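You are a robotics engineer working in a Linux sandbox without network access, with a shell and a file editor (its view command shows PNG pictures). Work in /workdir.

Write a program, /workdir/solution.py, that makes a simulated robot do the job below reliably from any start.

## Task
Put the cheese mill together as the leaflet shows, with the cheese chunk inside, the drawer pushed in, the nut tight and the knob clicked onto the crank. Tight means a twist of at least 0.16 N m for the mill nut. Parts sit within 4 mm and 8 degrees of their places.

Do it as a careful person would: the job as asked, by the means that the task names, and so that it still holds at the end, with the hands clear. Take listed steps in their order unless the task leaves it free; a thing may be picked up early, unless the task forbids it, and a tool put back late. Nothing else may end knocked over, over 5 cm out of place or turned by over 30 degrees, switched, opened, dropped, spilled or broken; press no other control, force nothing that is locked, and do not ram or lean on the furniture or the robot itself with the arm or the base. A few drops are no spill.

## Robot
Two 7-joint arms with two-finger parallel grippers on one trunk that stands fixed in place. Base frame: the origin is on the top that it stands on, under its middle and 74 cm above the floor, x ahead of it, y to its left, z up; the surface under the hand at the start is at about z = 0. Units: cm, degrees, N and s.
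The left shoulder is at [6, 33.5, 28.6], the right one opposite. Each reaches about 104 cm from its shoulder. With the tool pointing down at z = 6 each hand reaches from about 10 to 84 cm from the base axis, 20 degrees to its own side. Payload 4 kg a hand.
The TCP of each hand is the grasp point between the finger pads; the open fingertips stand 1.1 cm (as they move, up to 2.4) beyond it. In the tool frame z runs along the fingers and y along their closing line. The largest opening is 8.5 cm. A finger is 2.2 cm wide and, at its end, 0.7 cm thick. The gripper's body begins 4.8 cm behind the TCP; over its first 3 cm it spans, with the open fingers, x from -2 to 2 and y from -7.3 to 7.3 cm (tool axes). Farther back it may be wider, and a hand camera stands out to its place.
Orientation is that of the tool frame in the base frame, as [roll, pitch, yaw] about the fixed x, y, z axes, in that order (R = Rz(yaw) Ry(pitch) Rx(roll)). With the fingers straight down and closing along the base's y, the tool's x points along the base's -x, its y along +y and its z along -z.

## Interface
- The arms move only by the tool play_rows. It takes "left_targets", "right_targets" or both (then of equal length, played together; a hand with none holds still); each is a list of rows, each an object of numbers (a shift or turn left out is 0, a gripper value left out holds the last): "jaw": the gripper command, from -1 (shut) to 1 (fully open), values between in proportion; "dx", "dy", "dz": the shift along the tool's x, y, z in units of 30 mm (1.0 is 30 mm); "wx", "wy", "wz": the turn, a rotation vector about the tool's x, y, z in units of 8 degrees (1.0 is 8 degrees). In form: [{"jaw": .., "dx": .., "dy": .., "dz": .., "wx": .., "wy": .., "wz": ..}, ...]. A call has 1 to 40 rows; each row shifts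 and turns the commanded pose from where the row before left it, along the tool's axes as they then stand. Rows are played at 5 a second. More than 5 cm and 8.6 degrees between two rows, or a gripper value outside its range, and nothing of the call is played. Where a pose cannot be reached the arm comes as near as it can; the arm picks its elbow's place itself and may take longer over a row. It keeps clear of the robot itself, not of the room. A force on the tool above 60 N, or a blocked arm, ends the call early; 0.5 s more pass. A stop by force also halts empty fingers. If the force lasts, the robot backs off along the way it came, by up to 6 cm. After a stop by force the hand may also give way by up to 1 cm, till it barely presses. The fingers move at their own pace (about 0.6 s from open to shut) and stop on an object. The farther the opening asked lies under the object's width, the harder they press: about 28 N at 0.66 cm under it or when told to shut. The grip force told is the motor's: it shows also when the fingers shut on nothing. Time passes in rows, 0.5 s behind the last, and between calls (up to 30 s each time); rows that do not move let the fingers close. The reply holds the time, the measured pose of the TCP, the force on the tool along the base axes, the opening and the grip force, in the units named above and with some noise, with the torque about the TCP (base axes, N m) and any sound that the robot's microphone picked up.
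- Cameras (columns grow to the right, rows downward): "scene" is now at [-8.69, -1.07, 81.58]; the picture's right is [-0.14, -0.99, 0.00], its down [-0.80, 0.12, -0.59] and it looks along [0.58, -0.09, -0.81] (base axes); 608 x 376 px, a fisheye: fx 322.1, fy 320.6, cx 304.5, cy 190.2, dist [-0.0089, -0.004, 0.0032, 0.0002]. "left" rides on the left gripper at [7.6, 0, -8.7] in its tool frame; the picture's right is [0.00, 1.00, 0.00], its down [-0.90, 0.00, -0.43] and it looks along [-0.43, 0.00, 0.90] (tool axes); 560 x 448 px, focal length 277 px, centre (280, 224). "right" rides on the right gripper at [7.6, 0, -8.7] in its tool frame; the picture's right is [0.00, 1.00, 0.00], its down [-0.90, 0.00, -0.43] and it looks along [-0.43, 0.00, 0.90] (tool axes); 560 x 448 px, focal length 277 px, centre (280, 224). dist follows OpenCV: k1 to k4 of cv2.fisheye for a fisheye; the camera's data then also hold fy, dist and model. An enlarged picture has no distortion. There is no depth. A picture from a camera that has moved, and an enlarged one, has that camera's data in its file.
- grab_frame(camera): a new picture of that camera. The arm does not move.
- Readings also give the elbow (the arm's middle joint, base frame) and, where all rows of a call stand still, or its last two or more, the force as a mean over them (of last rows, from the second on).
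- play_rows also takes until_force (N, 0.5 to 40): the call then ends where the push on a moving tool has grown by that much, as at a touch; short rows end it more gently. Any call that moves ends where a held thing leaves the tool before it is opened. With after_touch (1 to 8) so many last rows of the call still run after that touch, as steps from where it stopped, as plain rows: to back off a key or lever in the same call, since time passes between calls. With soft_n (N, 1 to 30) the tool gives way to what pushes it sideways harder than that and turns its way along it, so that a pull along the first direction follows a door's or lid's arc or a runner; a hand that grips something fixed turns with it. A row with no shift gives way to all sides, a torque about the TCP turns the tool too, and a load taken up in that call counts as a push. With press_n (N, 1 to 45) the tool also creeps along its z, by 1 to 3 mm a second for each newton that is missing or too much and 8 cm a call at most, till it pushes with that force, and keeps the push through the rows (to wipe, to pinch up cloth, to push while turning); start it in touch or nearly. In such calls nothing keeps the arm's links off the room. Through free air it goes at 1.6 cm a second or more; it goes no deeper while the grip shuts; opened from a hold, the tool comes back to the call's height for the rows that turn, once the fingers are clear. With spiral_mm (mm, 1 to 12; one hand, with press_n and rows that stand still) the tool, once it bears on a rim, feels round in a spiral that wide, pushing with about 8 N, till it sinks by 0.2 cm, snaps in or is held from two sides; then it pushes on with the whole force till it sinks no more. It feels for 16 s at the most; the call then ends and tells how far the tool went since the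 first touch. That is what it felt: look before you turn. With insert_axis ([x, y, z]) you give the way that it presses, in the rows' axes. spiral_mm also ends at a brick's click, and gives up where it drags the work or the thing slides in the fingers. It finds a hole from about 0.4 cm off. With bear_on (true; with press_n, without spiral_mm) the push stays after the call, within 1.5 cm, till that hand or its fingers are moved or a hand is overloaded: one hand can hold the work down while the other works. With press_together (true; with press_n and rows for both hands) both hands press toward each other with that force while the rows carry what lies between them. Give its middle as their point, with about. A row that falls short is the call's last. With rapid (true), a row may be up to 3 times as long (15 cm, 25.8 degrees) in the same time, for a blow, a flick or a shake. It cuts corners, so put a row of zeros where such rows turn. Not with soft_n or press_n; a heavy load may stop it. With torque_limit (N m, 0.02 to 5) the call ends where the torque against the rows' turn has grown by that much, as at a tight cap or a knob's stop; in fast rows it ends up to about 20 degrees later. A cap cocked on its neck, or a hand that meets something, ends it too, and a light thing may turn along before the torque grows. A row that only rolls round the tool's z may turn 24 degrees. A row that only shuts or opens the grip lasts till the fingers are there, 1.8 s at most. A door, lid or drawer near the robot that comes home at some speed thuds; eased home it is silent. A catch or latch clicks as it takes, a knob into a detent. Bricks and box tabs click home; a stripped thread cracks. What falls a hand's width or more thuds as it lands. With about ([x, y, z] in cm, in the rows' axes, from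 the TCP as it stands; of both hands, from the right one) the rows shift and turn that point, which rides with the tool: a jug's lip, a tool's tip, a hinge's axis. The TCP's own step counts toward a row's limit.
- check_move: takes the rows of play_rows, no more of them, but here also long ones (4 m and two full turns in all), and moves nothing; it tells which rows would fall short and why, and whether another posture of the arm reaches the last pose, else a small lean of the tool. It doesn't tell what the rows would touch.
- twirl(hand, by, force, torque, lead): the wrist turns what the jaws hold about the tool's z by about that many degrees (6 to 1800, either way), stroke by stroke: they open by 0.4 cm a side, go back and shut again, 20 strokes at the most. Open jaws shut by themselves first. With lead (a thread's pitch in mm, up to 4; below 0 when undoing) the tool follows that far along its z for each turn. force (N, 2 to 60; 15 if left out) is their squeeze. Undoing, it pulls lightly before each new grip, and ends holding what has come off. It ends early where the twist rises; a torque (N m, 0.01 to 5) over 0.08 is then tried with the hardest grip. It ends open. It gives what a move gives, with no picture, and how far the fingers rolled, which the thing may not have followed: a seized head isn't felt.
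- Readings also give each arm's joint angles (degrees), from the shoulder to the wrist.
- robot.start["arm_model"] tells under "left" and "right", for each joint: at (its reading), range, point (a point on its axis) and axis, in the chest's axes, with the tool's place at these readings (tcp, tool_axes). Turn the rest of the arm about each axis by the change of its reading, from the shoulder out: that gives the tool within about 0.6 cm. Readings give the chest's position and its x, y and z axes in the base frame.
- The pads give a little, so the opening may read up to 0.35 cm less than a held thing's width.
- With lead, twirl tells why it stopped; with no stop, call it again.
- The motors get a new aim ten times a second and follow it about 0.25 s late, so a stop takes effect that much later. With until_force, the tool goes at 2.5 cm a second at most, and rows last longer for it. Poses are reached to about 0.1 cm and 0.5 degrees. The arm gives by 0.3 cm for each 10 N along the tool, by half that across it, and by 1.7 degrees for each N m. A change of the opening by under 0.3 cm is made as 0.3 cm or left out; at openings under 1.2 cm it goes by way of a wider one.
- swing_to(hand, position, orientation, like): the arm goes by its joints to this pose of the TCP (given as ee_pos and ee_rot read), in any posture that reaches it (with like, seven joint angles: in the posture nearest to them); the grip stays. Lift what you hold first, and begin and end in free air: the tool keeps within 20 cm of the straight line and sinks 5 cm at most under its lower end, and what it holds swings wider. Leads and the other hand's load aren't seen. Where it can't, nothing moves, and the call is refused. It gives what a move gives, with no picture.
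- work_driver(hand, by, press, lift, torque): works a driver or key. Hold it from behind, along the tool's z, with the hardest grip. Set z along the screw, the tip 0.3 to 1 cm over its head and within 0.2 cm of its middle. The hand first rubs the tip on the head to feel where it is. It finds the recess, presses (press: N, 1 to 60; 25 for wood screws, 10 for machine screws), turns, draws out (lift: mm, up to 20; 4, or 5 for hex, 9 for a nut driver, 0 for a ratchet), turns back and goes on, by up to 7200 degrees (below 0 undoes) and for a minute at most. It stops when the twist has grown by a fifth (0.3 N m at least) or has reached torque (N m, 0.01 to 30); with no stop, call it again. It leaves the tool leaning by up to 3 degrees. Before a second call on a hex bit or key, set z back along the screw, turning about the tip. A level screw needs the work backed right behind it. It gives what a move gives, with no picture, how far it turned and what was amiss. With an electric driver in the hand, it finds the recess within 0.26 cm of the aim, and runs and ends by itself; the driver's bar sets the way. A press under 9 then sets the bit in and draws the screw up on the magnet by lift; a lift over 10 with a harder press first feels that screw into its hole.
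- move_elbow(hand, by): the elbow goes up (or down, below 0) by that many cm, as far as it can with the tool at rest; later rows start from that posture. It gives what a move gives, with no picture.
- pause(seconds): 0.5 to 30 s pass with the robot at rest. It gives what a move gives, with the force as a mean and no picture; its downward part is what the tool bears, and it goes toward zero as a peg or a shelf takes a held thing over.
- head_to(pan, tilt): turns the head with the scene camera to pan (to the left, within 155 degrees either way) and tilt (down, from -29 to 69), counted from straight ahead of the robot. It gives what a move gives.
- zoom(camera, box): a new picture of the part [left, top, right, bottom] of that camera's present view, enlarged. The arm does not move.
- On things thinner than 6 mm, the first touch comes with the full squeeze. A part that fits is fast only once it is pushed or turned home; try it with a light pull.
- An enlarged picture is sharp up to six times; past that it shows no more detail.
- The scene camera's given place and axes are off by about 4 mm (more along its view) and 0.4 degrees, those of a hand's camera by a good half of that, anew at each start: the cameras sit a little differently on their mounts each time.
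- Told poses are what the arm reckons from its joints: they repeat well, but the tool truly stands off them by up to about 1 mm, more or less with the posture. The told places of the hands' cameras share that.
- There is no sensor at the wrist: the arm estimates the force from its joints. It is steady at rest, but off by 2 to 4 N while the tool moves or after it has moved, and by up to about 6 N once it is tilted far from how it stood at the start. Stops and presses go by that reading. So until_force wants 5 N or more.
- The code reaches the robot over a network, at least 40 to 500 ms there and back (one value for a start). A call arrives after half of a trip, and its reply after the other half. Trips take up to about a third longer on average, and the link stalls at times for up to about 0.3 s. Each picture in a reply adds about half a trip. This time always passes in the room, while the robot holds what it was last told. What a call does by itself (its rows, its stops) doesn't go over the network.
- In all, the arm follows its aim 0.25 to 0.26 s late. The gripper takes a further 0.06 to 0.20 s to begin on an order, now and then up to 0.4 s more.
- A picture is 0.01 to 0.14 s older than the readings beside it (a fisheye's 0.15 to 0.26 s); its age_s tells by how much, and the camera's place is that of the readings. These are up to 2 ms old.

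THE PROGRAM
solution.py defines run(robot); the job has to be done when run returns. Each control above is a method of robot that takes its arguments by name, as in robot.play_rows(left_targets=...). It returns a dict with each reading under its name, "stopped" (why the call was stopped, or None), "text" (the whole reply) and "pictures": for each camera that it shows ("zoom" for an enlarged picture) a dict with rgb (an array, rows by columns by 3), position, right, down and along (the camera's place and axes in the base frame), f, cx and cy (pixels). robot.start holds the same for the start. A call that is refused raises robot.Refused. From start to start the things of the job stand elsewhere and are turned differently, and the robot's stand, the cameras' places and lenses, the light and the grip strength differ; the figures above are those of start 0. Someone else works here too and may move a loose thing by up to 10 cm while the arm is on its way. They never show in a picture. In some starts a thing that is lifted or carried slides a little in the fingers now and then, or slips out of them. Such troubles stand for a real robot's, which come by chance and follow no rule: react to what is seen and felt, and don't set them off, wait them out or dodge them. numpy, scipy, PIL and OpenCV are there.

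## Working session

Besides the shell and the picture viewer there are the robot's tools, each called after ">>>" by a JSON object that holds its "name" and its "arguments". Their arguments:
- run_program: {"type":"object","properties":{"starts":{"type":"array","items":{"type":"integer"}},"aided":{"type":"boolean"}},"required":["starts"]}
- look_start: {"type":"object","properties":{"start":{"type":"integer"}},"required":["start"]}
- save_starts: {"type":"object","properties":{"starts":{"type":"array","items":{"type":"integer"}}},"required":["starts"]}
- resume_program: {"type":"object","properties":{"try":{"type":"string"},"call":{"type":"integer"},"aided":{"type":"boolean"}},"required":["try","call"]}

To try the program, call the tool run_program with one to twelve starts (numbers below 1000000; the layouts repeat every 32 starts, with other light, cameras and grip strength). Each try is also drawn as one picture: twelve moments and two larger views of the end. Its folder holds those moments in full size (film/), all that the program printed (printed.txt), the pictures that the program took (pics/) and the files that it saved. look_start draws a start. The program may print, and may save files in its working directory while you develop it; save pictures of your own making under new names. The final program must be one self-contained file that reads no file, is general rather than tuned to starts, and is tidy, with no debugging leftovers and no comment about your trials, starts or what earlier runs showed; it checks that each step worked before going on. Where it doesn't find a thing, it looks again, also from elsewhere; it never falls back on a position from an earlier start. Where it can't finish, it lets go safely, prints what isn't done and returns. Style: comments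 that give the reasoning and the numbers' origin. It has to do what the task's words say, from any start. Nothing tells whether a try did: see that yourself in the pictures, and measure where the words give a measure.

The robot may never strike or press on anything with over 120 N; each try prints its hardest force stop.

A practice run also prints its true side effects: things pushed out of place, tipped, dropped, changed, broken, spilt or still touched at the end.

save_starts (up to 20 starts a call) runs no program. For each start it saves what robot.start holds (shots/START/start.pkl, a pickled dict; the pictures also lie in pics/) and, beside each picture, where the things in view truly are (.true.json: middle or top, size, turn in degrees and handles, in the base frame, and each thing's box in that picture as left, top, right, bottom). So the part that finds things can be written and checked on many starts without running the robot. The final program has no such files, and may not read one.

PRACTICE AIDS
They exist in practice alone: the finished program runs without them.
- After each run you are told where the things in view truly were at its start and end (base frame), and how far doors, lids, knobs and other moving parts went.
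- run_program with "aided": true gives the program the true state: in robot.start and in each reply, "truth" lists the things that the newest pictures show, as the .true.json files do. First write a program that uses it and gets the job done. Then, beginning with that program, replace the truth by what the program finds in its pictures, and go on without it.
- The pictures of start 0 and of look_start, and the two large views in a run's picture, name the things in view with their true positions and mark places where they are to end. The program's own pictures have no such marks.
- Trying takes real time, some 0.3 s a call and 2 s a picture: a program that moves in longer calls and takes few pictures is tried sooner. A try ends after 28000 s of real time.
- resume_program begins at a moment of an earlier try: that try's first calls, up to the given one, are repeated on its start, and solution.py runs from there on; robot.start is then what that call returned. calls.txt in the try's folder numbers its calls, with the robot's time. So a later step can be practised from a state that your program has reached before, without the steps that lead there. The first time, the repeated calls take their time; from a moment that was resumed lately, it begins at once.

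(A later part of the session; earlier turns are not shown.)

```bash
cd /workdir && cat solution.py; cat w/devrun.py; ls runs/034_start3 | head -80; cat runs/034_start3/printed.txt | tail -20
```

```text
import sys
sys.path.insert(0,'/workdir/w')
import devrun
def run(robot):
    devrun.main(robot,resume='/workdir/runs/031_start3/state_crank.pkl')
"""dev wrapper: logs calls and fits, saves the job's state at each step for resume_program"""
import sys,os,pickle,time,traceback,glob,re
os.environ.setdefault('OMP_NUM_THREADS','1')
sys.path.insert(0,'/workdir/w')
import numpy as np, cv2
import sol as S
from dev import truth,draw
from PIL import Image
cv2.setNumThreads(1)
LOG=None; N=[0]; TRUTH={}
def log(*a):
    print(*a,file=LOG,flush=True)
def f2(v,k=2): return '['+' '.join(f'{x:.{k}f}' for x in v)+']'
def ps(T): return f2(T[:3,3])+' '+f2(S.Rotation.from_matrix(T[:3,:3]).as_euler('xyz',degrees=True),1)
class Proxy:
    def __init__(s,r): s._r=r; s.start=r.start; s.Refused=r.Refused
    def __getattr__(s,n):
        if n.startswith('_'): raise AttributeError(n)
        def f(**k):
            N[0]+=1
            try: r=getattr(s._r,n)(**k)
            except s.Refused as e: log(f'#{N[0]} {n} REFUSED {e}'); raise
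            if r.get('truth'): TRUTH.update(truth(r['truth']))
            h=k.get('hand') or ('left' if 'left_targets' in k else 'right' if 'right_targets' in k else None)
            if h and h+'_ee_pos' in r:
                rows=k.get(h+'_targets'); o={a:b for a,b in k.items() if a not in('hand','position','orientation','like','left_targets','right_targets')}
                w=(f"jaw{rows[0]['jaw']:.2f}" if 'jaw' in rows[0] else f'{len(rows)}r') if rows else n
                extra=[l for l in r['text'].split('\n') if l and not re.match(r'(t:|left_|right_|chest|head pan|truth|left joints|right joints)',l)]
                log(f"#{N[0]} t{r['t']:.0f} {h[0]} {w} {o or ''} {f2(r[h+'_ee_pos'])} {f2(r[h+'_ee_rot'],1)} F{f2(r[h+'_contact_force'],0)} o{r[h+'_opening']}"+(' q'+f2(r[h+'_joint angles'],0) if n=='swing_to' else ''),' | '.join(extra)[:400])
            return r
        return f
depth=[0]; K=[0]
def name_of(shape):
    for n,s in list(S.SHAPES.items())+[(k,v) for k,v in vars(S).items() if isinstance(v,S.Shape)]:
        if s is shape: return n
    return '?'
_n=name_of
def name_of(s): return _n(s).lower()
def wrap_fit(fn,oi):
    def g(views,shape,T,*a,**k):
        depth[0]+=1
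        try: r=fn(views,shape,T,*a,**k)
        finally: depth[0]-=1
        caller=sys._getframe(1).f_code.co_name
        if caller=='fit_lying': caller=CALLER[0]
        if caller=='<listcomp>' and sys._getframe(2).f_code.co_name=='see_at_mill' or caller=='see_at_mill': caller='check'
        if LOG and depth[0]==0 and caller not in('fit_fallen','find','<listcomp>','<genexpr>','fit_held'):
            n=name_of(shape); d=(r.pose-T)[:3,3]; K[0]+=1
            e=''
            pass
            if n in TRUTH and caller in('inspect','watch','check','see_load','measure_leaflet'): e=' err'+f2(S.apply(r.pose,shape.middle)-S.apply(TRUTH[n],shape.middle))
            log(f'   fit{K[0]} {caller} {n} sup {r.support:.2f} seen {r.seen:.2f} {ps(r.pose)} moved {f2(d)} {S.gap_between(T,r.pose)[1]:.1f}deg'+e)
            if caller!='watch' or r.support<S.SURE:
                others=k.get('others',a[oi] if len(a)>oi else ())
                Image.fromarray(draw(views[0],[(shape,r.pose)],1,others)).save(f'fit{K[0]:03d}_{caller}_{n}.jpg',quality=88)
                v=views[0]; sl=v._slopes; v._slopes={}
                pickle.dump((v.rgb,v.eye,v.axes,v.f,v.centre,n,T,r.pose,JOB[0] and {h.side:(h.pose,h.opening,h.holds,h.in_hand) for h in JOB[0].hands},JOB[0] and JOB[0].scene.poses),open(f'fit{K[0]:03d}.pkl','wb')); v._slopes=sl
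        return r
    return g
S.refine=wrap_fit(S.refine,2); S.locate=wrap_fit(S.locate,2)
_fl=S.fit_lying
_wl=wrap_fit(lambda views,shape,T,reach,others,roughly=False:_fl(views[0],name_of(shape),T,reach,others,roughly),1)
def fit_lying(view,name,T,reach,others,roughly=False):
    CALLER[0]=sys._getframe(1).f_code.co_name
    return _wl([view],S.SHAPES[name],T,reach,others,roughly)
S.fit_lying=fit_lying; CALLER=[None]
_fh=S.fit_held
def _fh2(views,shape,T,pads): return _fh(views[0],name_of(shape),T,pads)
_w=wrap_fit(_fh2,9)
def see_load(view,name,T,pads): return _w([view],S.SHAPES[name],T,pads)
S.fit_held=see_load
_ff=S.fit_fallen; I=[0]
def fit_fallen(views,name,near,table,others):
    r=_ff(views,name,near,table,others)
    if LOG:
        I[0]+=1
        log(f'   ident{I[0]} {name}',r and f'sup {r.support:.2f} lean {S.lean(r.pose):.0f} low {S.lowest(name,r.pose):.2f} {f2(S.middle_of(name,r.pose))}','true',name in TRUTH and f2(S.middle_of(name,TRUTH[name])))
        for v in views: v._slopes={}
        pickle.dump((views,name,near,table,others,TRUTH.get(name)),open(f'ident{I[0]:02d}.pkl','wb'))
        Image.fromarray(np.hstack([draw(v,[(S.SHAPES[name],r.pose)] if r else []) for v in views])).save(f'ident{I[0]:02d}.jpg')
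    return r
S.fit_fallen=fit_fallen
JOB=[None]; S.log=log
def save(job,tag):
    st=dict(poses=job.scene.poses,seated=job.scene.seated,handled=job.scene.handled,margins=job.scene.margins,table=(job.scene.table.pose,job.scene.table.half),start={k:v for k,v in job.robot.start.items() if k!='pictures'},
            hands=[{k:v for k,v in vars(h).items() if k not in('robot','arm')} for h in job.hands],n=N[0],extra={k:v for k,v in vars(job).items() if k not in('robot','scene','hands','planner')})
    pickle.dump(st,open(f'state_{tag}.pkl','wb')); log(f'== {tag} at call {N[0]} cpu {time.process_time():.0f} mem {mem()}')
def restore(robot,path):
    st=pickle.load(open(path,'rb')); robot.start=st['start']; job=S.Job(robot); sc=job.scene
    sc.handled=st.get('handled',set()); sc.margins['leaflet']=1
    sc.poses,sc.seated=st['poses'],set(st['seated']); sc.table=S.Table.__new__(S.Table); sc.table.pose,sc.table.half=st['table']
    sc.shapes['wall']=sc.table.wall_behind(sc.poses['leaflet'])[0]; vars(job).update(st['extra'])
    for h,d in zip(job.hands,st['hands']): vars(h).update(d)
    N[0]=st['n']; return job
def trace(cls,*names):
    for n in names:
        def mk(fn,n):
            def g(self,*a,**k):
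                if n=='fit': save(self,a[0])
                log('>',n,*[x if isinstance(x,str) else (f'{x.grasp.name} {x.hand.side} w{x.grasp.grip.width} tilt {x.grasp.tilt} slant {x.grasp.slant} seat {not x.stands}' if isinstance(x,S.Plan) else getattr(x,'side','')) for x in a])
                JOB[0]=self
                try: r=fn(self,*a,**k)
                except S.Trouble as e: log('!! Trouble in',n,':',e); raise
                if n=='calibrate': log('   mount',f2(S.twist_between(S.CAMERA,a[0].mount@S.CAMERA)*[1,1,1,57.3,57.3,57.3]),'mill',ps(self.scene.poses['mill']))
                if r is False: log('< False')
                return r
            return g
        if hasattr(cls,n): setattr(cls,n,mk(getattr(cls,n),n))
trace(S.Job,'measure_leaflet','identify','confirm','see_at_mill','fit','take','insert','set_down','push_drawer','calibrate','search_for','screw','back_off','make_room','press_knob','drag')
def throw(self,hand,rng):
    """dev only: throw the held part, to practise the recovery"""
    n=hand.holds
    hand.go(S.raised(hand.pose,rng.uniform(-8,3)))
    to=S.bearing((self.scene.poses['mill']-hand.pose)[:3,3])
    for _ in range(20):
        d=S.pose(yaw=to+rng.normal()*90)[:3,0]; sp=rng.uniform(.5,3)
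        if self.scene.clearance(S.placed(hand.balls(),np.array([S.moved(hand.pose,k*sp*d) for k in (1,2,3,4)]))).min()>2: break
    else: sp=0
    v=(d*sp)@hand.pose[:3,:3]/3; w=rng.uniform(-.45,.45,3)*(sp>0)
    rows=[dict(dx=v[0],dy=v[1],dz=v[2],wx=w[0],wy=w[1],wz=w[2]) for _ in range(4)]
    rows=[{k:float(x) for k,x in r.items()} for r in rows]; rows[1]['jaw']=float(np.clip(2*(hand.opening+1)/8.5-1,-1,1))
    hand.holds=None; hand.play(rows); hand.aim=hand.pose; hand.jaw(0)
def force_drops(names,seed):
    pending=list(names); rng=np.random.default_rng(seed); carry=S.Mover.carry
    def g(self,hand,goals,to_seat):
        n=hand.holds
        if n in pending:
            pending.remove(n); throw(self,hand,rng)
            raise S.Lost(f'DROP {n}')
        return carry(self,hand,goals,to_seat)
    S.Mover.carry=g
class Done(Exception): pass
def practise(robot,names,rounds=3,seed=0,resume=None):
    """throw each part some times; a recovery counts when the part is again held by its seat grip"""
    robot=begin(robot); rng=np.random.default_rng(seed+int(abs(robot.start["left_ee_pos"][0])*100))
    def insert(self,hand): raise Done(hand)
    S.Job.insert=insert
    if resume:
        now=robot.start; job=restore(robot,resume)
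        for h in job.hands: h.read(now)
    else: job=S.Job(robot); job.survey()
    JOB[0]=job; k=0
    for name in names:
        hand=None
        for r in range(rounds+1):
            try:
                if hand:
                    throw(job,hand,rng); k+=1; job.last=hand.pose@hand.in_hand; save(job,f'{k}{name}')
                if hand or (resume and name not in job.scene.poses):
                    if hand: job.back_off(hand)
                    job.search_for(name,job.last)
                    if name in job.scene.poses: T=job.scene.poses[name]; log(f'@@ lies lean {S.lean(T):.0f} at {f2(S.middle_of(name,T),1)}'+(f' err {np.linalg.norm(S.middle_of(name,T)-S.middle_of(name,TRUTH[name])):.1f}' if name in TRUTH else ''))
                job.move(name)
            except Done as d: hand=d.args[0]; log('@@ ok')
            except Exception as e:
                log(traceback.format_exc()); log('@@ FAILED',repr(e)[:100]); job.withdraw(); hand=None; break
        if hand:
            try: job.back_off(hand); job.back_off(hand)
            except S.Trouble as e: log('@@ end trouble',e)
    job.withdraw()
def begin(robot):
    global LOG
    LOG=open('log.txt','w'); return Proxy(robot)
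def main(robot,upto=None,resume=None,drops=()):
    robot=begin(robot)
    if drops: force_drops(drops,int(abs(robot.start["left_ee_pos"][0])*100))
    try:
        if resume:
            job=restore(robot,resume); first=S.ORDER.index(resume.split('state_')[1][:-4])
        else:
            job=S.Job(robot); job.survey(); first=0
        for name in S.ORDER[first:S.ORDER.index(upto)+1 if upto else None]: job.fit(name)
        save(job,'end')
        if not upto: job.withdraw()
    except Exception as e:
        log(traceback.format_exc()); print('EXC',repr(e)[:200]); job.withdraw()
def dragtest(robot,names):
    robot=begin(robot); job=S.Job(robot); job.survey(); JOB[0]=job
    for n in names:
        try:
            job.search_for(n); a=S.middle_of(n,job.scene.poses[n]); w=job.plan_drag(n)
            if not w: log('@@ no drag',n); continue
            job.drag(n,*w); job.search_for(n)
            log('@@ drag',n,'tilt',round(180-S.lean(w[1][0])),'asked',f2((w[1][-1]-w[1][5])[:3,3],1),'went',f2(S.middle_of(n,job.scene.poses[n])-a,1),'lean',round(S.lean(job.scene.poses[n])))
        except Exception as e: log(traceback.format_exc()); log('@@ FAILED',repr(e)[:100])
    job.withdraw()
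def redo(names):
    """dev only: pretend once that these parts are not home, to try taking them out of the mill again"""
    pending=list(names); confirm=S.Job.confirm
    def g(self,hand,name):
        r=confirm(self,hand,name)
        if r and name in pending:
            pending.remove(name); self.scene.seated.discard(name); log('@@ redo',name); return False
        return r
    S.Job.confirm=g
calls.txt
film
film.png
fit004.pkl
fit004_inspect_crank.jpg
fit005.pkl
fit005_inspect_crank.jpg
fit006.pkl
fit006_see_seat_spindle.jpg
fit007.pkl
fit007_see_load_crank.jpg
fit008.pkl
fit008_check_crank.jpg
fit009.pkl
fit009_check_crank.jpg
fit010.pkl
fit010_check_crank.jpg
fit011.pkl
fit011_check_crank.jpg
fit014.pkl
fit014_inspect_nut.jpg
fit015.pkl
fit015_inspect_nut.jpg
fit016.pkl
fit016_see_seat_spindle.jpg
fit017.pkl
fit017_see_load_nut.jpg
fit018.pkl
fit018_check_nut.jpg
fit020.pkl
fit020_inspect_knob.jpg
fit021.pkl
fit021_inspect_knob.jpg
fit022.pkl
fit022_see_load_knob.jpg
fit023.pkl
fit023_see_load_knob.jpg
fit025.pkl
fit025_inspect_knob.jpg
fit026.pkl
fit026_inspect_knob.jpg
fit027.pkl
fit027_see_load_knob.jpg
fit028.pkl
fit028_see_load_knob.jpg
fit030.pkl
fit030_inspect_knob.jpg
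fit031.pkl
fit031_inspect_knob.jpg
fit032.pkl
fit032_see_seat_crank.jpg
fit033.pkl
fit033_see_load_knob.jpg
fit035.pkl
fit035_inspect_knob.jpg
fit036.pkl
fit036_check_knob.jpg
fit037.pkl
fit037_check_knob.jpg
fit038.pkl
fit038_check_knob.jpg
fit039.pkl
fit039_check_knob.jpg
fit040.pkl
fit040_check_knob.jpg
fit041.pkl
fit041_check_knob.jpg
fit042.pkl
fit042_check_knob.jpg
fit043.pkl
fit043_check_knob.jpg
fit044.pkl
fit044_check_knob.jpg
fit045.pkl
fit045_check_knob.jpg
fit046.pkl
fit046_check_knob.jpg
fit047.pkl
fit047_check_knob.jpg
fit048.pkl
Trying again: the knob did not click.
Trying again: the knob did not click.
Trying again: the knob did not click.
EXC Trouble('the knob does not stay in its place')
```

```bash
cd /workdir && cat w/src/a_head.py w/src/b_shapes.py; cat runs/034_start3/log.txt | cut -c1-170 | head -120
```

```text
"""Put the cheese mill together in the leaflet's order.

The head camera finds the parts, a planner chooses a hand and a grasp that keep the arm off
everything else, and the hand's camera measures the held part and its seat in the same view,
so that the camera's mounting error cancels. Every step is checked by touch and by sight.

Units: cm, degrees, N. A pose is a 4 x 4 matrix. Sizes were measured on enlarged pictures.
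"""
import contextlib
import itertools
from dataclasses import dataclass

import cv2
import numpy as np
from scipy.optimize import least_squares
from scipy.spatial.distance import cdist
from scipy.spatial.transform import Rotation


class Trouble(Exception):
    """A step did not work; the text says what was seen or felt."""


class Lost(Trouble):
    """A part is no longer where the fingers had it."""


class Barred(Trouble):
    """The robot would not make a swing as asked."""


# ------------------------------------------------------------------------------------ poses

def pose(at=(0, 0, 0), yaw=0.0, pitch=0.0, roll=0.0):
    T = np.eye(4)
    T[:3, :3] = Rotation.from_euler('xyz', [roll, pitch, yaw], degrees=True).as_matrix()
    T[:3, 3] = at
    return T


def tool(at, heading, tilt=0.0):
    """Hand pose with the camera's side toward `heading`. At tilt 0 the fingers point down;
    a tilt above 0 swings them toward the heading and brings the camera over them."""
    return pose(at, heading, -tilt, 180)


def inv(T):
    return np.linalg.inv(T)


def apply(T, points):
    return np.asarray(points, float) @ T[:3, :3].T + T[:3, 3]


def moved(T, shift):
    T = T.copy()
    T[:3, 3] += shift
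    return T


def raised(T, dz):
    return moved(T, [0, 0, dz])


def twisted(T, twist):
    """T shifted and turned along its own axes (three shifts, then a rotation vector in rad)."""
    D = np.eye(4)
    D[:3, :3] = Rotation.from_rotvec(twist[3:]).as_matrix()
    D[:3, 3] = twist[:3]
    return T @ D


def twist_between(A, B):
    D = inv(A) @ B
    return np.r_[D[:3, 3], Rotation.from_matrix(D[:3, :3]).as_rotvec()]


def gap_between(A, B):
    """Distance and angle between two poses."""
    twist = twist_between(A, B)
    return np.linalg.norm(twist[:3]), np.degrees(np.linalg.norm(twist[3:]))


def bearing(vector):
    return np.degrees(np.arctan2(vector[1], vector[0]))


def lean(T):
    """Angle between a pose's z and the vertical."""
    return np.degrees(np.arccos(np.clip(T[2, 2], -1, 1)))


def wrap(angle, period=360):
    return (angle + period / 2) % period - period / 2


def first(results):
    """The first result that is not None, worked out no further than that."""
    return next(filter(None, results), None)


def unit(v):
    return v / np.maximum(np.linalg.norm(v, axis=-1, keepdims=True), 1e-9)


def ring(radius, corners=48, start=0.0):
    a = np.radians(start + np.arange(corners) * 360 / corners)
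    return radius * np.c_[np.cos(a), np.sin(a)]


# ----------------------------------------------------------------------------------- shapes

class Solid:
    """A convex piece: an outline (anticlockwise), scaled and stacked by (scale, z) pairs.

    It keeps its edges as sample points with the normals of the two faces that meet there.
    `holes` are outlines drawn on its end faces. A solid that is not `opaque` hides nothing."""

    def __init__(self, outline, stack, holes=(), at=np.eye(4), opaque=True, glass=False):
        outline = np.asarray(outline, float)
        rings = np.array([np.c_[outline * s, np.full(len(outline), z)] for s, z in stack])
        self.at, self.opaque, self.round = at, opaque and not glass, len(outline) > 12
        self.low, self.high = rings.min((0, 1)), rings.max((0, 1))
        self.bore = np.abs(holes[0]).max() if holes else -np.inf
        after = np.roll(rings, -1, 1)
        sides = unit(np.cross(after[:-1] - rings[:-1], rings[1:] - rings[:-1]))
        top = np.tile([0, 0, 1.0], (1, len(outline), 1))
        faces = np.concatenate([-top, sides, top])
        edges = [(rings, after, faces[:-1], faces[1:]),
                 (rings[:-1], rings[1:], np.roll(sides, 1, 1), sides)]
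        for hole, end in itertools.product(holes, (0, -1)):
            a = np.c_[hole, np.full(len(hole), stack[end][1])]
            edges.append((a, np.roll(a, -1, 0), np.tile(faces[end, 0], (len(a), 1)), np.zeros_like(a)))
        a, b, n1, n2 = (np.vstack([e[k].reshape(-1, 3) for e in edges]) for k in range(4))
        length = np.linalg.norm(b - a, axis=1)
        spacing = np.clip(np.max(self.high - self.low) / 25, 0.1, 0.8)
        count = np.ceil(length / spacing).astype(int)
        i = np.repeat(np.arange(len(a)), count)
        share = np.concatenate([(np.arange(n) + 0.5) / n for n in count])
        R = at[:3, :3]
        self.points = apply(at, a[i] + share[:, None] * (b - a)[i])
        self.tangents, self.n1, self.n2 = unit(b - a)[i] @ R.T, n1[i] @ R.T, n2[i] @ R.T
        self.lengths = (length / count)[i]
        # Faces that meet at over 50 degrees show an edge; flatter ones only as an outline.
        self.sharp = (self.n1 * self.n2).sum(1) < np.cos(np.radians(50))
        self.always = self.sharp & glass
        self.corners = apply(at, rings.reshape(-1, 3))
        few = slice(None, None, 2 if self.round else 1)
        self.normals = np.vstack([sides[:, few].reshape(-1, 3), faces[[0, -1], 0]]) @ R.T
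        on_face = np.vstack([rings[:-1, few].reshape(-1, 3), rings[[0, -1], 0]])
        self.offsets = (self.normals * apply(at, on_face)).sum(1)

    def hides(self, points, eye, skin):
        """Which sight lines from the eye to the points pass more than `skin` deep through it."""
        outside = points @ self.normals.T - self.offsets + skin
        rate = (eye - points) @ self.normals.T
        t = -outside / np.where(np.abs(rate) < 1e-9, 1e-9, rate)
        return np.where(rate < 0, t, 0).max(1).clip(0) < np.where(rate < 0, 1, t).min(1).clip(None, 1)

    def distance(self, points):
        """Distance from its bounding tube or box, below 0 inside."""
        p = (points - self.at[:3, 3]) @ self.at[:3, :3]
        d = np.abs(p - (self.low + self.high) / 2) - (self.high - self.low) / 2
        if self.round:
            r = np.hypot(p[..., 0], p[..., 1])
            d = np.stack([np.maximum(r - self.high[0], self.bore - r), d[..., 2]], -1)
        return np.linalg.norm(d.clip(0), axis=-1) + d.max(-1).clip(None, 0)


def turned(*profile, **options):
    return Solid(ring(1), profile, **options)


def oblong(x0, x1, y0, y1):
    return np.array([[x0, y0], [x1, y0], [x1, y1], [x0, y1]])


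def bevelled(x, y, bevel):
    quarter = np.array([[x, y - bevel], [x - bevel, y]])
    return np.vstack([quarter, quarter[::-1] * [-1, 1], -quarter, quarter[::-1] * [1, -1]])


def block(x0, x1, y0, y1, z0, z1, **options):
    return Solid(oblong(x0, x1, y0, y1), [(1, z0), (1, z1)], **options)


class Shape:
    """A rigid thing made of convex solids."""

    def __init__(self, *solids, black=False):
        self.solids, self.black = solids, black
        for name in ('points', 'tangents', 'n1', 'n2', 'lengths', 'sharp', 'always', 'corners'):
            setattr(self, name, np.concatenate([getattr(s, name) for s in solids]))
        self.middle = (self.corners.min(0) + self.corners.max(0)) / 2
        self.radius = np.linalg.norm(self.corners - self.middle, axis=1).max()

    def hides(self, T, points, eye, skin=0.03):
        points, eye = apply(inv(T), points), apply(inv(T), eye)
        hidden = np.zeros(len(points), bool)
        for solid in self.solids:
            if solid.opaque:
                hidden |= solid.hides(points, eye, skin)
        return hidden

    def edges(self, T, eye, others=()):
        """Indices of the edge samples that can be seen from the eye, past the other things."""
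        sight = unit(apply(inv(T), eye) - self.points)
        front1, front2 = (sight * self.n1).sum(1) > 0, (sight * self.n2).sum(1) > 0
        i = np.flatnonzero((front1 != front2) | (self.sharp & front1) | self.always)
        i = i[~self.hides(T, apply(T, self.points[i]), eye)]
        if self.black and lean(T) > 45:
            # Only level faces gleam. Without them, an edge with the thing on both sides does not show.
            beside, behind = 0.15 * unit(np.cross(sight[i], self.tangents[i])), self.points[i] - 10 * sight[i]
            i = i[~(self.hides(T, apply(T, behind + beside), eye) & self.hides(T, apply(T, behind - beside), eye))]
        for shape, U in others:
            i = i[~shape.hides(U, apply(T, self.points[i]), eye, skin=0.0)]
        return i

    def distance(self, T, points):
        local = (points - T[:3, 3]) @ T[:3, :3]
        return np.min([s.distance(local) for s in self.solids], 0)


# The mill's frame: the origin on the table under the spindle, x out of the drawer's slot.
APRON, DECK, SPINDLE_TOP = 1.0, 5.8, 17.35
MILL = Shape(
    block(-5.98, 9.38, -6.9, 6.9, 0, APRON),
    block(-4.68, 4.68, -4.68, 4.68, APRON, DECK),
    turned((4.39, DECK), (4.39, 6.8), holes=[ring(3.95)], opaque=False),
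    turned((0.39, 5.5), (0.39, SPINDLE_TOP - 0.15), (0.3, SPINDLE_TOP)))

# The leaflet's frame: the origin under the middle of its lower edge, x the way it faces.
LEAFLET = Shape(block(-0.2, 0, -21, 21, 0, 30.5, at=pose(pitch=-30.2)), block(-19.3, 0, -21, 21, 0, 0.2))

# The head's post with its foot and bracket, and an arm's foot, in the base frame.
POST = Shape(turned((4.9, 0), (4.9, 8.5)), block(-7, 6.9, -2.7, 2.7, 8.5, 10.5),
             turned((1.8, 0), (1.8, 52), at=pose((-0.4, 0, 10), pitch=-14.3)))
ARM_FOOT = Shape(turned((5, 0), (5, 35)))
HEAD = Shape(turned((9, 60), (9, 92), at=pose((-11, 0, 0))))

CHEESE_OUTLINE = [(-0.92, -0.9), (0, -2.05), (0.5, -1.42), (0.8, -0.73), (0.92, 0),
                  (0.8, 0.73), (0.5, 1.42), (0, 2.05), (-0.92, 0.9)]

# Each part's frame: the origin in the middle of its underside as it sits in the mill, z up;
# x toward the drawer's knob, the cheese's rind, a flat of the hexagon, the crank's pin.
PIN_AT, PIN_TOP, CRANK_ARM_TOP = 7.15, 1.9, 0.6
SHAPES = {
    'drawer': Shape(Solid(bevelled(3.93, 2.88, 0.2), [(0.96, 0), (1, 0.14), (1, 3.22), (0.96, 3.36)]),
                    block(-3.66, 3.66, -2.61, 2.61, 3.06, 3.36, opaque=False),      # the rim's inner edge
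                    turned((0.49, 3.9), (0.49, 4.7), at=pose((0, 0, 1.72), pitch=90)),
                    turned((0.49, 4.7), (0.87, 5), (0.87, 5.82), (0.72, 5.97), at=pose((0, 0, 1.72), pitch=90))),
    'disc': Shape(turned((3.7, 0), (3.7, 0.15), holes=[ring(0.45)]),
                  turned((0.8, 0.15), (0.8, 1.6), holes=[ring(0.45)])),
    'cheese': Shape(Solid(CHEESE_OUTLINE, [(1, 0), (1, 3.4)])),
    'barrel': Shape(turned((3.7, 0), (3.7, 7), holes=[ring(3.3)], glass=True)),
    'plate': Shape(turned((3.15, 0), (3.15, 0.4), holes=[ring(0.45)]),
                   Solid(ring(0.866, 6, 30), [(1, 0.4), (1, 6.6)], holes=[ring(0.45)]), black=True),
    'lid': Shape(turned((3.2, 0), (3.2, 0.6)), turned((3.76, 0.6), (3.76, 1.2)),
                 turned((2.39, 1.2), (2.39, 2.6), holes=[ring(0.95)])),
    'crank': Shape(turned((1.44, 0), (1.44, 1.03), holes=[ring(0.9, 6, 30)]),
                   Solid([(1.25, -0.65), (7.45, -0.65), (7.85, -0.4), (8, 0), (7.85, 0.4), (7.45, 0.65),
                          (1.25, 0.65)], [(1, 0), (1, CRANK_ARM_TOP)]),
                   turned((0.27, CRANK_ARM_TOP), (0.27, PIN_TOP - 0.08), (0.21, PIN_TOP),
                          at=pose((PIN_AT, 0, 0)))),
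    'nut': Shape(turned((0.82, 0), (0.9, 0.08), (0.9, 0.4), holes=[ring(0.5)]),
                 turned((1.32, 0.4), (1.36, 0.52), (1.36, 1.28), (1.32, 1.4), holes=[ring(0.43)])),
    'knob': Shape(turned((0.81, 0), (0.89, 0.1), (0.89, 1.36), holes=[ring(0.38)]),
                  turned((0.89, 1.36), (1.13, 1.66), (1.24, 1.8), (1.24, 2.62), (1.11, 2.9), (0.61, 3.1))),
}
ORDER = list(SHAPES)

# Where the parts sit in the mill's frame: each height is the sum of the parts under it. The
# leaflet draws the cheese and the crank to the right of the drawer.
SEATS = {
    'drawer': pose((0.55, 0, APRON)), 'disc': pose((0, 0, DECK)), 'cheese': pose((0, 2, 5.95), 90),
    'barrel': pose((0, 0, 5.95)), 'plate': pose((0, 0, 9.35), 90), 'lid': pose((0, 0, 12.35)),
    'crank': pose((0, 0, 14.95), 90), 'nut': pose((0, 0, 16.1)),
    'knob': pose((0, PIN_AT, 14.95 + CRANK_ARM_TOP)),
}
# The turn about its z after which a part looks the same; 0 for a round one.
PERIOD = {'drawer': 360, 'cheese': 360, 'crank': 360, 'plate': 60}
REVERSIBLE = ('cheese', 'barrel')       # the same either end up


def spun_like(name, T, reference):
    """T turned toward the reference, as far as that leaves the part the same."""
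    if name in REVERSIBLE and T[:3, 2] @ reference[:3, 2] < 0:
        T = T @ pose((0, 0, 2 * SHAPES[name].middle[2]), roll=180)
    off = bearing((inv(T) @ reference)[:, 0])
    return T @ pose(yaw=off - wrap(off, PERIOD[name]) if name in PERIOD else off)


def middle_of(name, T):
    return apply(T, SHAPES[name].middle)


def lowest(name, T):
    return apply(T, SHAPES[name].corners)[:, 2].min()


def resting(name, pitch=0.0, roll=0.0, spin=0.0):
    """The part's pose on the table, so spun about its own z and tipped, with its middle over the origin."""
    T = pose(pitch=pitch, roll=roll) @ pose(yaw=spin)
    x, y, _ = middle_of(name, T)
    return moved(T, [-x, -y, -lowest(name, T)])


# The ways in which a part can lie after a fall, upright first. The odd angles are those at which
# two of its edges touch the table.
RESTS = {name: [resting(name, *angles) for angles in [(), *fallen]] for name, fallen in {
    'drawer': [(0, 90), (0, -90), (180,), (-90,)], 'disc': [(153.4,), (180,)], 'cheese': [(90,), (-90,)],
    'barrel': [(90,)], 'plate': [(111.2, 0, 30)], 'lid': [(180,), (90,)],
    'crank': [(186,), (6, 90), (6, -90)], 'nut': [(90,), (180,)], 'knob': [(93,), (75,), (180,)]}.items()}


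def period_of(name, T):
    """The turn about the vertical after which a part that lies at T looks the same."""
    return PERIOD.get(name, 0) if not 15 < lean(T) < 165 else 360


def rests_like(name, T):
    """The part's rests, the one that is tipped most like T first."""
    return sorted(RESTS[name], key=lambda R: -R[2, :3] @ T[2, :3])


def settled(name, T, rest=None):
    """The part's pose when it has fallen from T into a rest. Left to itself it takes the nearest
    one, or rights itself from up to 70 degrees."""
    if rest is None:
        rest = RESTS[name][0] if lean(T) < 70 else rests_like(name, T)[0]
    turn = T[:3, :3] @ rest[:3, :3].T
    return pose((*middle_of(name, T)[:2], 0), bearing([turn[0, 0] + turn[1, 1], turn[1, 0] - turn[0, 1]])) @ rest


== crank at call 248 cpu 1 mem 107 106
> fit crank
> take crank left w2.85 tilt 10 slant 0 seat True
#249 t512 l jaw-0.02  [32.93 -9.88 22.47] [179.9 -19.7 -59.9] F[2 -2 -1] o4.2 
#250 t514 l swing_to  [20.24 2.36 14.17] [178.6 3.5 -87.6] F[-2 -0 -0] o4.2 q[56 21 -12 117 6 47 17] 
#251 t516 l swing_to  [3.87 -17.61 16.62] [179.9 -9.7 -105.1] F[-1 -1 0] o4.2 q[74 31 -25 97 15 46 0] 
   fit1 watch crank sup 0.95 seen 1.00 [3.85 -17.89 -0.00] [-0.0 -0.0 -134.3] moved [-0.05 -0.05 -0.00] 0.7deg err[0.16 -0.14 0.05]
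   fit2 watch nut sup 0.92 seen 0.83 [21.82 -34.63 -0.00] [-0.0 -0.0 -0.0] moved [-0.17 0.06 0.00] 0.0deg err[0.12 -0.03 -0.00]
   fit3 watch knob sup 0.96 seen 1.00 [19.57 -28.22 1.37] [178.0 86.7 -11.7] moved [-0.22 0.04 -0.00] 1.2deg err[0.05 -0.06 -0.02]
   fit4 inspect crank sup 0.82 seen 1.00 [3.83 -17.91 -0.01] [-0.0 -0.0 -134.3] moved [-0.02 -0.02 -0.01] 0.1deg err[0.14 -0.15 0.04]
#254 t518 l 1r  [3.94 -17.72 16.64] [179.8 -9.9 -104.5] F[-1 -1 0] o4.2 
#255 t520 l 6r  [3.92 -17.65 5.44] [179.8 -9.9 -104.5] F[-3 2 1] o4.2 
   fit5 inspect crank sup 0.76 seen 1.00 [3.84 -17.92 -0.03] [0.0 -0.0 -134.3] moved [0.01 -0.02 -0.02] 0.0deg err[0.15 -0.17 0.02]
#257 t522 l 1r  [3.95 -17.69 4.83] [179.8 -9.8 -104.5] F[-3 2 2] o4.2 
#258 t524 l 6r {'until_force': 9} [3.81 -17.75 2.52] [179.8 -9.8 -104.5] F[-1 -0 1] o4.2 
#259 t525 l 1r  [3.90 -17.65 2.67] [179.8 -9.9 -104.5] F[-0 -0 1] o4.2 
#260 t527 l jaw-1.00  [3.90 -17.66 2.71] [179.7 -10.0 -104.5] F[0 1 4] o2.73 
#261 t528 l 3r  [3.90 -17.70 5.38] [179.8 -9.9 -104.5] F[-0 -1 -2] o2.73 
#262 t530 l 6r  [3.90 -17.62 16.48] [179.9 -9.8 -104.4] F[-3 -0 -1] o2.73 
> insert left
#263 t532 l swing_to  [31.22 -6.75 22.08] [179.5 -9.8 -60.1] F[1 0 -0] o2.73 q[55 20 -2 99 -0 51 3] 
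#264 t534 l 1r  [31.07 -6.76 22.15] [179.6 -9.8 -60.2] F[1 -0 0] o2.73 
   fit6 see_seat spindle sup 1.00 seen 0.67 [33.14 -10.10 0.01] [-0.0 -0.1 179.9] moved [0.16 -0.09 0.01] 0.0deg
#266 t535 l 2r  [33.06 -9.82 21.39] [179.6 -9.7 -60.2] F[-1 -0 0] o2.73 
   fit7 see_load crank sup 0.88 seen 0.87 [33.29 -10.16 18.64] [-0.2 2.2 -89.8] moved [0.12 -0.11 -0.00] 2.0deg err[0.21 -0.17 -0.03]
#268 t538 l 7r {'until_force': 7} [32.91 -9.65 19.05] [178.5 -11.6 -60.1] F[-1 -1 1] o2.73 
#269 t540 l 6r {'until_force': 7} [32.86 -9.66 17.90] [178.5 -11.6 -60.1] F[1 1 0] o2.73 
#270 t542 l 4r  [32.88 -9.70 17.75] [178.6 -11.6 -60.1] F[-1 2 3] o2.73 
crank left [-0.03 -0.04  0.06] 0.1
#271 t543 l jaw-0.02  [32.90 -9.67 17.60] [178.6 -11.6 -60.1] F[-1 2 -0] o4.17 
#272 t545 l 5r  [32.91 -9.64 20.07] [178.6 -11.7 -60.1] F[-1 -1 -0] o4.17 
#273 t546 l 2r  [32.90 -9.65 23.61] [178.6 -11.7 -60.1] F[0 2 -1] o4.17 
> confirm left crank
> see_at_mill crank left
   fit8 check crank sup 0.26 seen 0.98 [32.98 -10.17 14.97] [-0.0 1.9 -88.0] moved [-0.01 -0.16 0.02] 2.8deg err[0.10 0.02 0.31]
   fit9 check crank sup 0.69 seen 0.97 [33.00 -10.20 15.25] [-4.4 10.2 -88.5] moved [0.01 -0.16 0.01] 5.9deg err[0.16 -0.09 0.10]
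   fit10 check crank sup 0.76 seen 0.97 [33.04 -10.10 15.36] [-2.6 17.3 -89.4] moved [0.05 -0.01 -0.17] 4.3deg err[0.12 -0.01 -0.21]
   fit11 check crank sup 0.76 seen 0.98 [33.11 -10.12 15.58] [-0.2 19.0 -89.6] moved [0.11 0.05 -0.23] 2.1deg err[0.13 -0.03 -0.09]
== nut at call 274 cpu 3 mem 159 112
> fit nut
> take nut left w2.66 tilt 0 slant 0 seat True
#275 t549 l jaw-0.07  [32.90 -9.67 23.57] [178.6 -11.6 -60.1] F[0 2 -1] o4.17 
#276 t553 l swing_to  [21.81 -34.61 16.53] [180.0 0.0 -75.0] F[0 0 -0] o3.84 q[77 65 -0 24 0 92 -2] 
   fit12 watch nut sup 0.82 seen 1.00 [21.83 -34.67 -0.00] [0.0 -0.0 -0.0] moved [0.01 -0.03 -0.00] 0.0deg err[0.13 -0.07 -0.00]
   fit13 watch knob sup 0.93 seen 1.00 [19.62 -28.32 1.37] [179.7 86.5 -11.7] moved [0.05 -0.10 0.00] 1.7deg err[0.10 -0.12 -0.02]
   fit14 inspect nut sup 0.93 seen 1.00 [21.83 -34.67 0.00] [0.0 -0.0 -0.0] moved [0.00 -0.01 0.01] 0.0deg err[0.13 -0.07 0.00]
#279 t556 l 1r  [21.82 -34.70 16.49] [180.0 0.1 -75.0] F[0 1 -0] o3.84 
#280 t558 l 6r  [21.81 -34.68 5.03] [180.0 0.1 -74.9] F[-1 -0 -1] o3.84 
   fit15 inspect nut sup 0.81 seen 1.00 [21.84 -34.74 0.03] [-0.0 -0.0 -0.0] moved [0.01 -0.07 0.02] 0.0deg err[0.14 -0.14 0.03]
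#282 t560 l 1r  [21.82 -34.79 4.55] [180.0 0.0 -74.9] F[-2 -0 -0] o3.84 
#283 t562 l 5r {'until_force': 9} [21.87 -34.67 2.44] [180.0 0.0 -74.9] F[-2 -1 -0] o3.84 
#284 t562 l 1r  [21.89 -34.68 2.62] [180.0 0.0 -74.9] F[-2 0 -1] o3.84 
#285 t564 l 1r  [21.88 -34.78 2.59] [180.0 0.0 -74.9] F[-2 0 -0] o3.84 
#286 t565 l jaw-1.00  [21.88 -34.78 2.59] [180.0 0.0 -75.0] F[-2 0 -0] o2.85 
#287 t566 l 3r  [21.81 -34.76 5.01] [180.0 0.0 -74.9] F[-2 -1 -1] o2.85 
#288 t568 l 6r  [21.80 -34.75 16.54] [180.0 0.1 -75.0] F[-2 -0 -1] o2.85 
> insert left
#289 t571 l swing_to  [52.02 -4.57 29.09] [-172.7 -1.5 -41.9] F[0 -0 0] o2.85 q[43 40 0 52 7 87 -1] 
#290 t574 l swing_to  [31.56 -7.48 21.97] [-179.9 0.1 -60.4] F[-1 1 -2] o2.85 q[57 27 -2 87 1 66 2] 
#291 t575 l 1r  [31.56 -7.47 21.81] [-179.9 0.1 -60.3] F[-2 1 -1] o2.85 
   fit16 see_seat spindle sup 0.97 seen 0.65 [33.09 -10.08 -0.00] [-0.0 -0.1 179.9] moved [0.11 -0.07 -0.00] 0.0deg
#293 t577 l 2r  [33.06 -10.15 22.15] [-179.9 0.2 -60.3] F[-2 0 -0] o2.85 
   fit17 see_load nut sup 0.85 seen 0.90 [33.11 -10.12 19.56] [-0.1 -0.1 13.3] moved [0.07 -0.02 -0.03] 1.5deg err[0.20 -0.22 -0.04]
#295 t579 l 5r {'until_force': 7} [33.08 -10.10 20.20] [-179.9 0.2 -60.3] F[-2 -0 0] o2.85 
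#296 t581 l 3r {'until_force': 7} [33.12 -10.15 19.76] [-179.9 0.1 -60.3] F[-0 0 0] o2.85 
#297 t582 l 4r  [33.13 -10.21 19.46] [-179.9 0.1 -60.3] F[1 0 0] o2.85 
nut left [ 0.06 -0.09 -0.03] 0.4
#298 t584 l jaw-0.07  [33.04 -10.10 19.37] [179.6 0.3 -60.3] F[-1 0 1] o3.93 
> screw left
#299 t646 l twirl {'by': 900, 'force': 15, 'torque': 0.3, 'lead': 1.25} [33.04 -10.07 19.00] [179.1 -0.6 119.9] F[-1 -2 1] o4.23 fingers rolled: 900.0 | strokes: 6
#300 t717 l twirl {'by': 900, 'force': 15, 'torque': 0.3, 'lead': 1.25} [33.08 -10.13 18.60] [178.9 -0.1 119.8] F[-1 -0 -1] o4.23 fingers rolled: 900.0 | strokes: 6
#301 t758 l twirl {'by': 900, 'force': 15, 'torque': 0.3, 'lead': 1.25} [33.05 -10.03 18.39] [179.8 0.6 161.4] F[-2 2 1] o4.29 fingers rolled: 342.0 | strokes: 4 | stoppe
#302 t760 l 5r  [33.01 -10.05 20.91] [179.8 0.7 161.4] F[-2 1 0] o4.29 
#303 t761 l 2r  [33.07 -10.02 24.37] [179.8 0.6 161.4] F[-1 0 3] o4.29 
> confirm left nut
> see_at_mill nut left
   fit18 check nut sup 0.92 seen 1.00 [32.90 -9.97 16.41] [-0.3 -1.2 -178.1] moved [-0.09 0.05 0.31] 2.3deg err[-0.08 0.03 0.31]
== knob at call 304 cpu 6 mem 171 113
> fit knob
> take knob left w2.5 tilt 20 slant 0 seat False
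#305 t770 l jaw-0.11  [33.06 -10.03 24.33] [179.8 0.6 161.4] F[-1 -0 3] o3.75 
#306 t772 l swing_to  [17.83 -27.96 16.73] [179.8 -20.0 168.7] F[-1 -0 2] o3.75 q[67 59 -12 40 -7 91 118] 
   fit19 watch knob sup 0.92 seen 1.00 [19.56 -28.27 1.37] [-179.3 86.3 -11.7] moved [-0.06 0.05 -0.00] 1.2deg err[0.05 -0.04 -0.03]
   fit20 inspect knob sup 0.93 seen 1.00 [19.58 -28.21 1.33] [178.3 85.6 -11.4] moved [0.02 0.06 -0.04] 2.8deg err[0.06 -0.05 -0.09]
#309 t775 l 1r  [18.00 -27.99 16.81] [179.9 -20.0 170.1] F[-2 2 1] o3.75 
#310 t777 l 6r  [17.89 -27.83 5.87] [179.8 -20.1 170.1] F[-2 0 0] o3.75 
   fit21 inspect knob sup 0.93 seen 1.00 [19.56 -28.20 1.29] [178.1 86.1 -11.5] moved [-0.02 0.02 -0.04] 0.5deg err[0.04 -0.04 -0.11]
#312 t779 l 1r  [17.83 -27.93 5.27] [179.9 -20.0 170.6] F[-3 -2 1] o3.75 
#313 t781 l 7r {'until_force': 9} [17.84 -27.93 2.72] [179.8 -20.0 170.6] F[-0 0 2] o3.75 
#314 t783 l jaw-1.00  [17.84 -27.94 2.76] [179.9 -20.0 170.6] F[-0 0 2] o2.49 
#315 t784 l 4r  [17.89 -27.96 6.00] [179.9 -20.0 170.6] F[-2 0 2] o2.49 
#316 t786 l 6r  [17.88 -27.87 16.71] [179.9 -20.0 170.5] F[-2 -0 1] o2.49 
> set_down left 
#317 t790 l swing_to  [45.65 -14.96 23.48] [-175.3 -6.3 -116.2] F[-2 0 -1] o2.49 q[44 42 -8 60 2 72 65] 
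#318 t794 l swing_to  [20.03 -27.97 16.88] [179.9 -21.0 -90.1] F[-1 2 -0] o2.49 q[70 37 -7 85 -3 38 17] 
   fit22 see_load knob sup 0.90 seen 0.87 [20.09 -26.35 15.37] [177.2 87.3 87.0] moved [0.05 -0.09 -0.02] 0.1deg err[0.08 -0.20 -0.01]
#320 t796 l 7r  [19.97 -27.81 4.37] [179.9 -20.9 -90.1] F[-1 0 0] o2.49 
   fit23 see_load knob sup 0.87 seen 0.88 [20.04 -26.20 2.89] [177.0 87.3 86.6] moved [0.01 -0.01 0.03] 0.2deg err[0.13 -0.24 -0.08]
#322 t800 l 7r {'until_force': 7} [19.95 -27.89 3.05] [179.8 -20.6 -89.7] F[-1 -1 1] o2.49 
#323 t801 l 3r  [19.95 -27.89 2.80] [179.8 -20.6 -89.7] F[-1 -1 2] o2.49 
#324 t802 l jaw-0.11  [19.95 -27.89 2.79] [179.8 -20.6 -89.7] F[-1 -1 2] o3.81 
#325 t804 l 6r  [19.99 -26.72 5.66] [179.8 -20.6 -89.7] F[1 0 2] o3.81 
#326 t806 l 6r  [19.96 -27.92 16.87] [179.8 -20.5 -89.7] F[-0 -1 0] o3.81 
> search_for knob
#327 t808 l jaw1.00  [19.98 -27.93 16.83] [179.8 -20.5 -89.7] F[-0 -1 0] o8.52 
#328 t809 l swing_to  [20.05 -23.35 28.90] [-180.0 -24.8 -89.8] F[-1 1 3] o8.52 q[66 23 -8 87 -5 47 19] 
> identify knob 
#330 t811 l jaw1.00  [20.05 -23.35 28.91] [-180.0 -24.7 -89.8] F[-1 1 3] o8.52 
#331 t816 l swing_to  [23.27 -29.72 16.94] [-179.9 0.3 -30.1] F[1 -1 1] o8.52 q[78 54 10 46 -8 81 -41] 
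#333 t817 l jaw1.00  [23.27 -29.70 16.96] [-180.0 0.3 -30.1] F[1 -1 1] o8.52 
#334 t821 l swing_to  [23.26 -25.74 17.01] [179.8 0.0 29.9] F[-1 1 1] o8.52 q[77 47 7 60 -5 73 -100] 
   ident1 knob sup 0.87 lean 94 low -0.07 [19.73 -27.70 1.24] true [19.60 -27.60 1.30]
> back_off left
> take knob right w2.5 tilt 60 slant 10 seat False
#336 t830 r jaw-0.11  [37.23 -26.28 68.68] [172.0 -54.3 12.7] F[1 1 -3] o3.81 
#337 t835 l swing_to  [42.08 11.46 39.56] [170.4 -5.5 8.8] F[-1 -2 2] o8.52 q[27 7 0 84 -5 79 -35] 
#338 t837 l swing_to  [37.15 26.32 68.72] [-172.0 -54.2 -12.5] F[4 2 1] o8.52 q[-4 -25 -11 75 0 75 0] 
#339 t842 r swing_to  [39.31 -45.76 28.63] [-176.1 -5.9 47.2] F[2 0 -0] o3.75 q[-51 12 -28 100 -2 72 70] 
#340 t846 r swing_to  [19.93 -38.18 16.35] [179.8 -59.8 91.7] F[4 1 1] o3.81 q[-97 48 -46 124 -3 69 141] 
   fit24 watch knob sup 0.92 seen 1.00 [19.67 -25.97 1.34] [-176.5 86.3 91.9] moved [-0.03 0.19 -0.00] 3.1deg err[0.02 0.09 -0.06]
```

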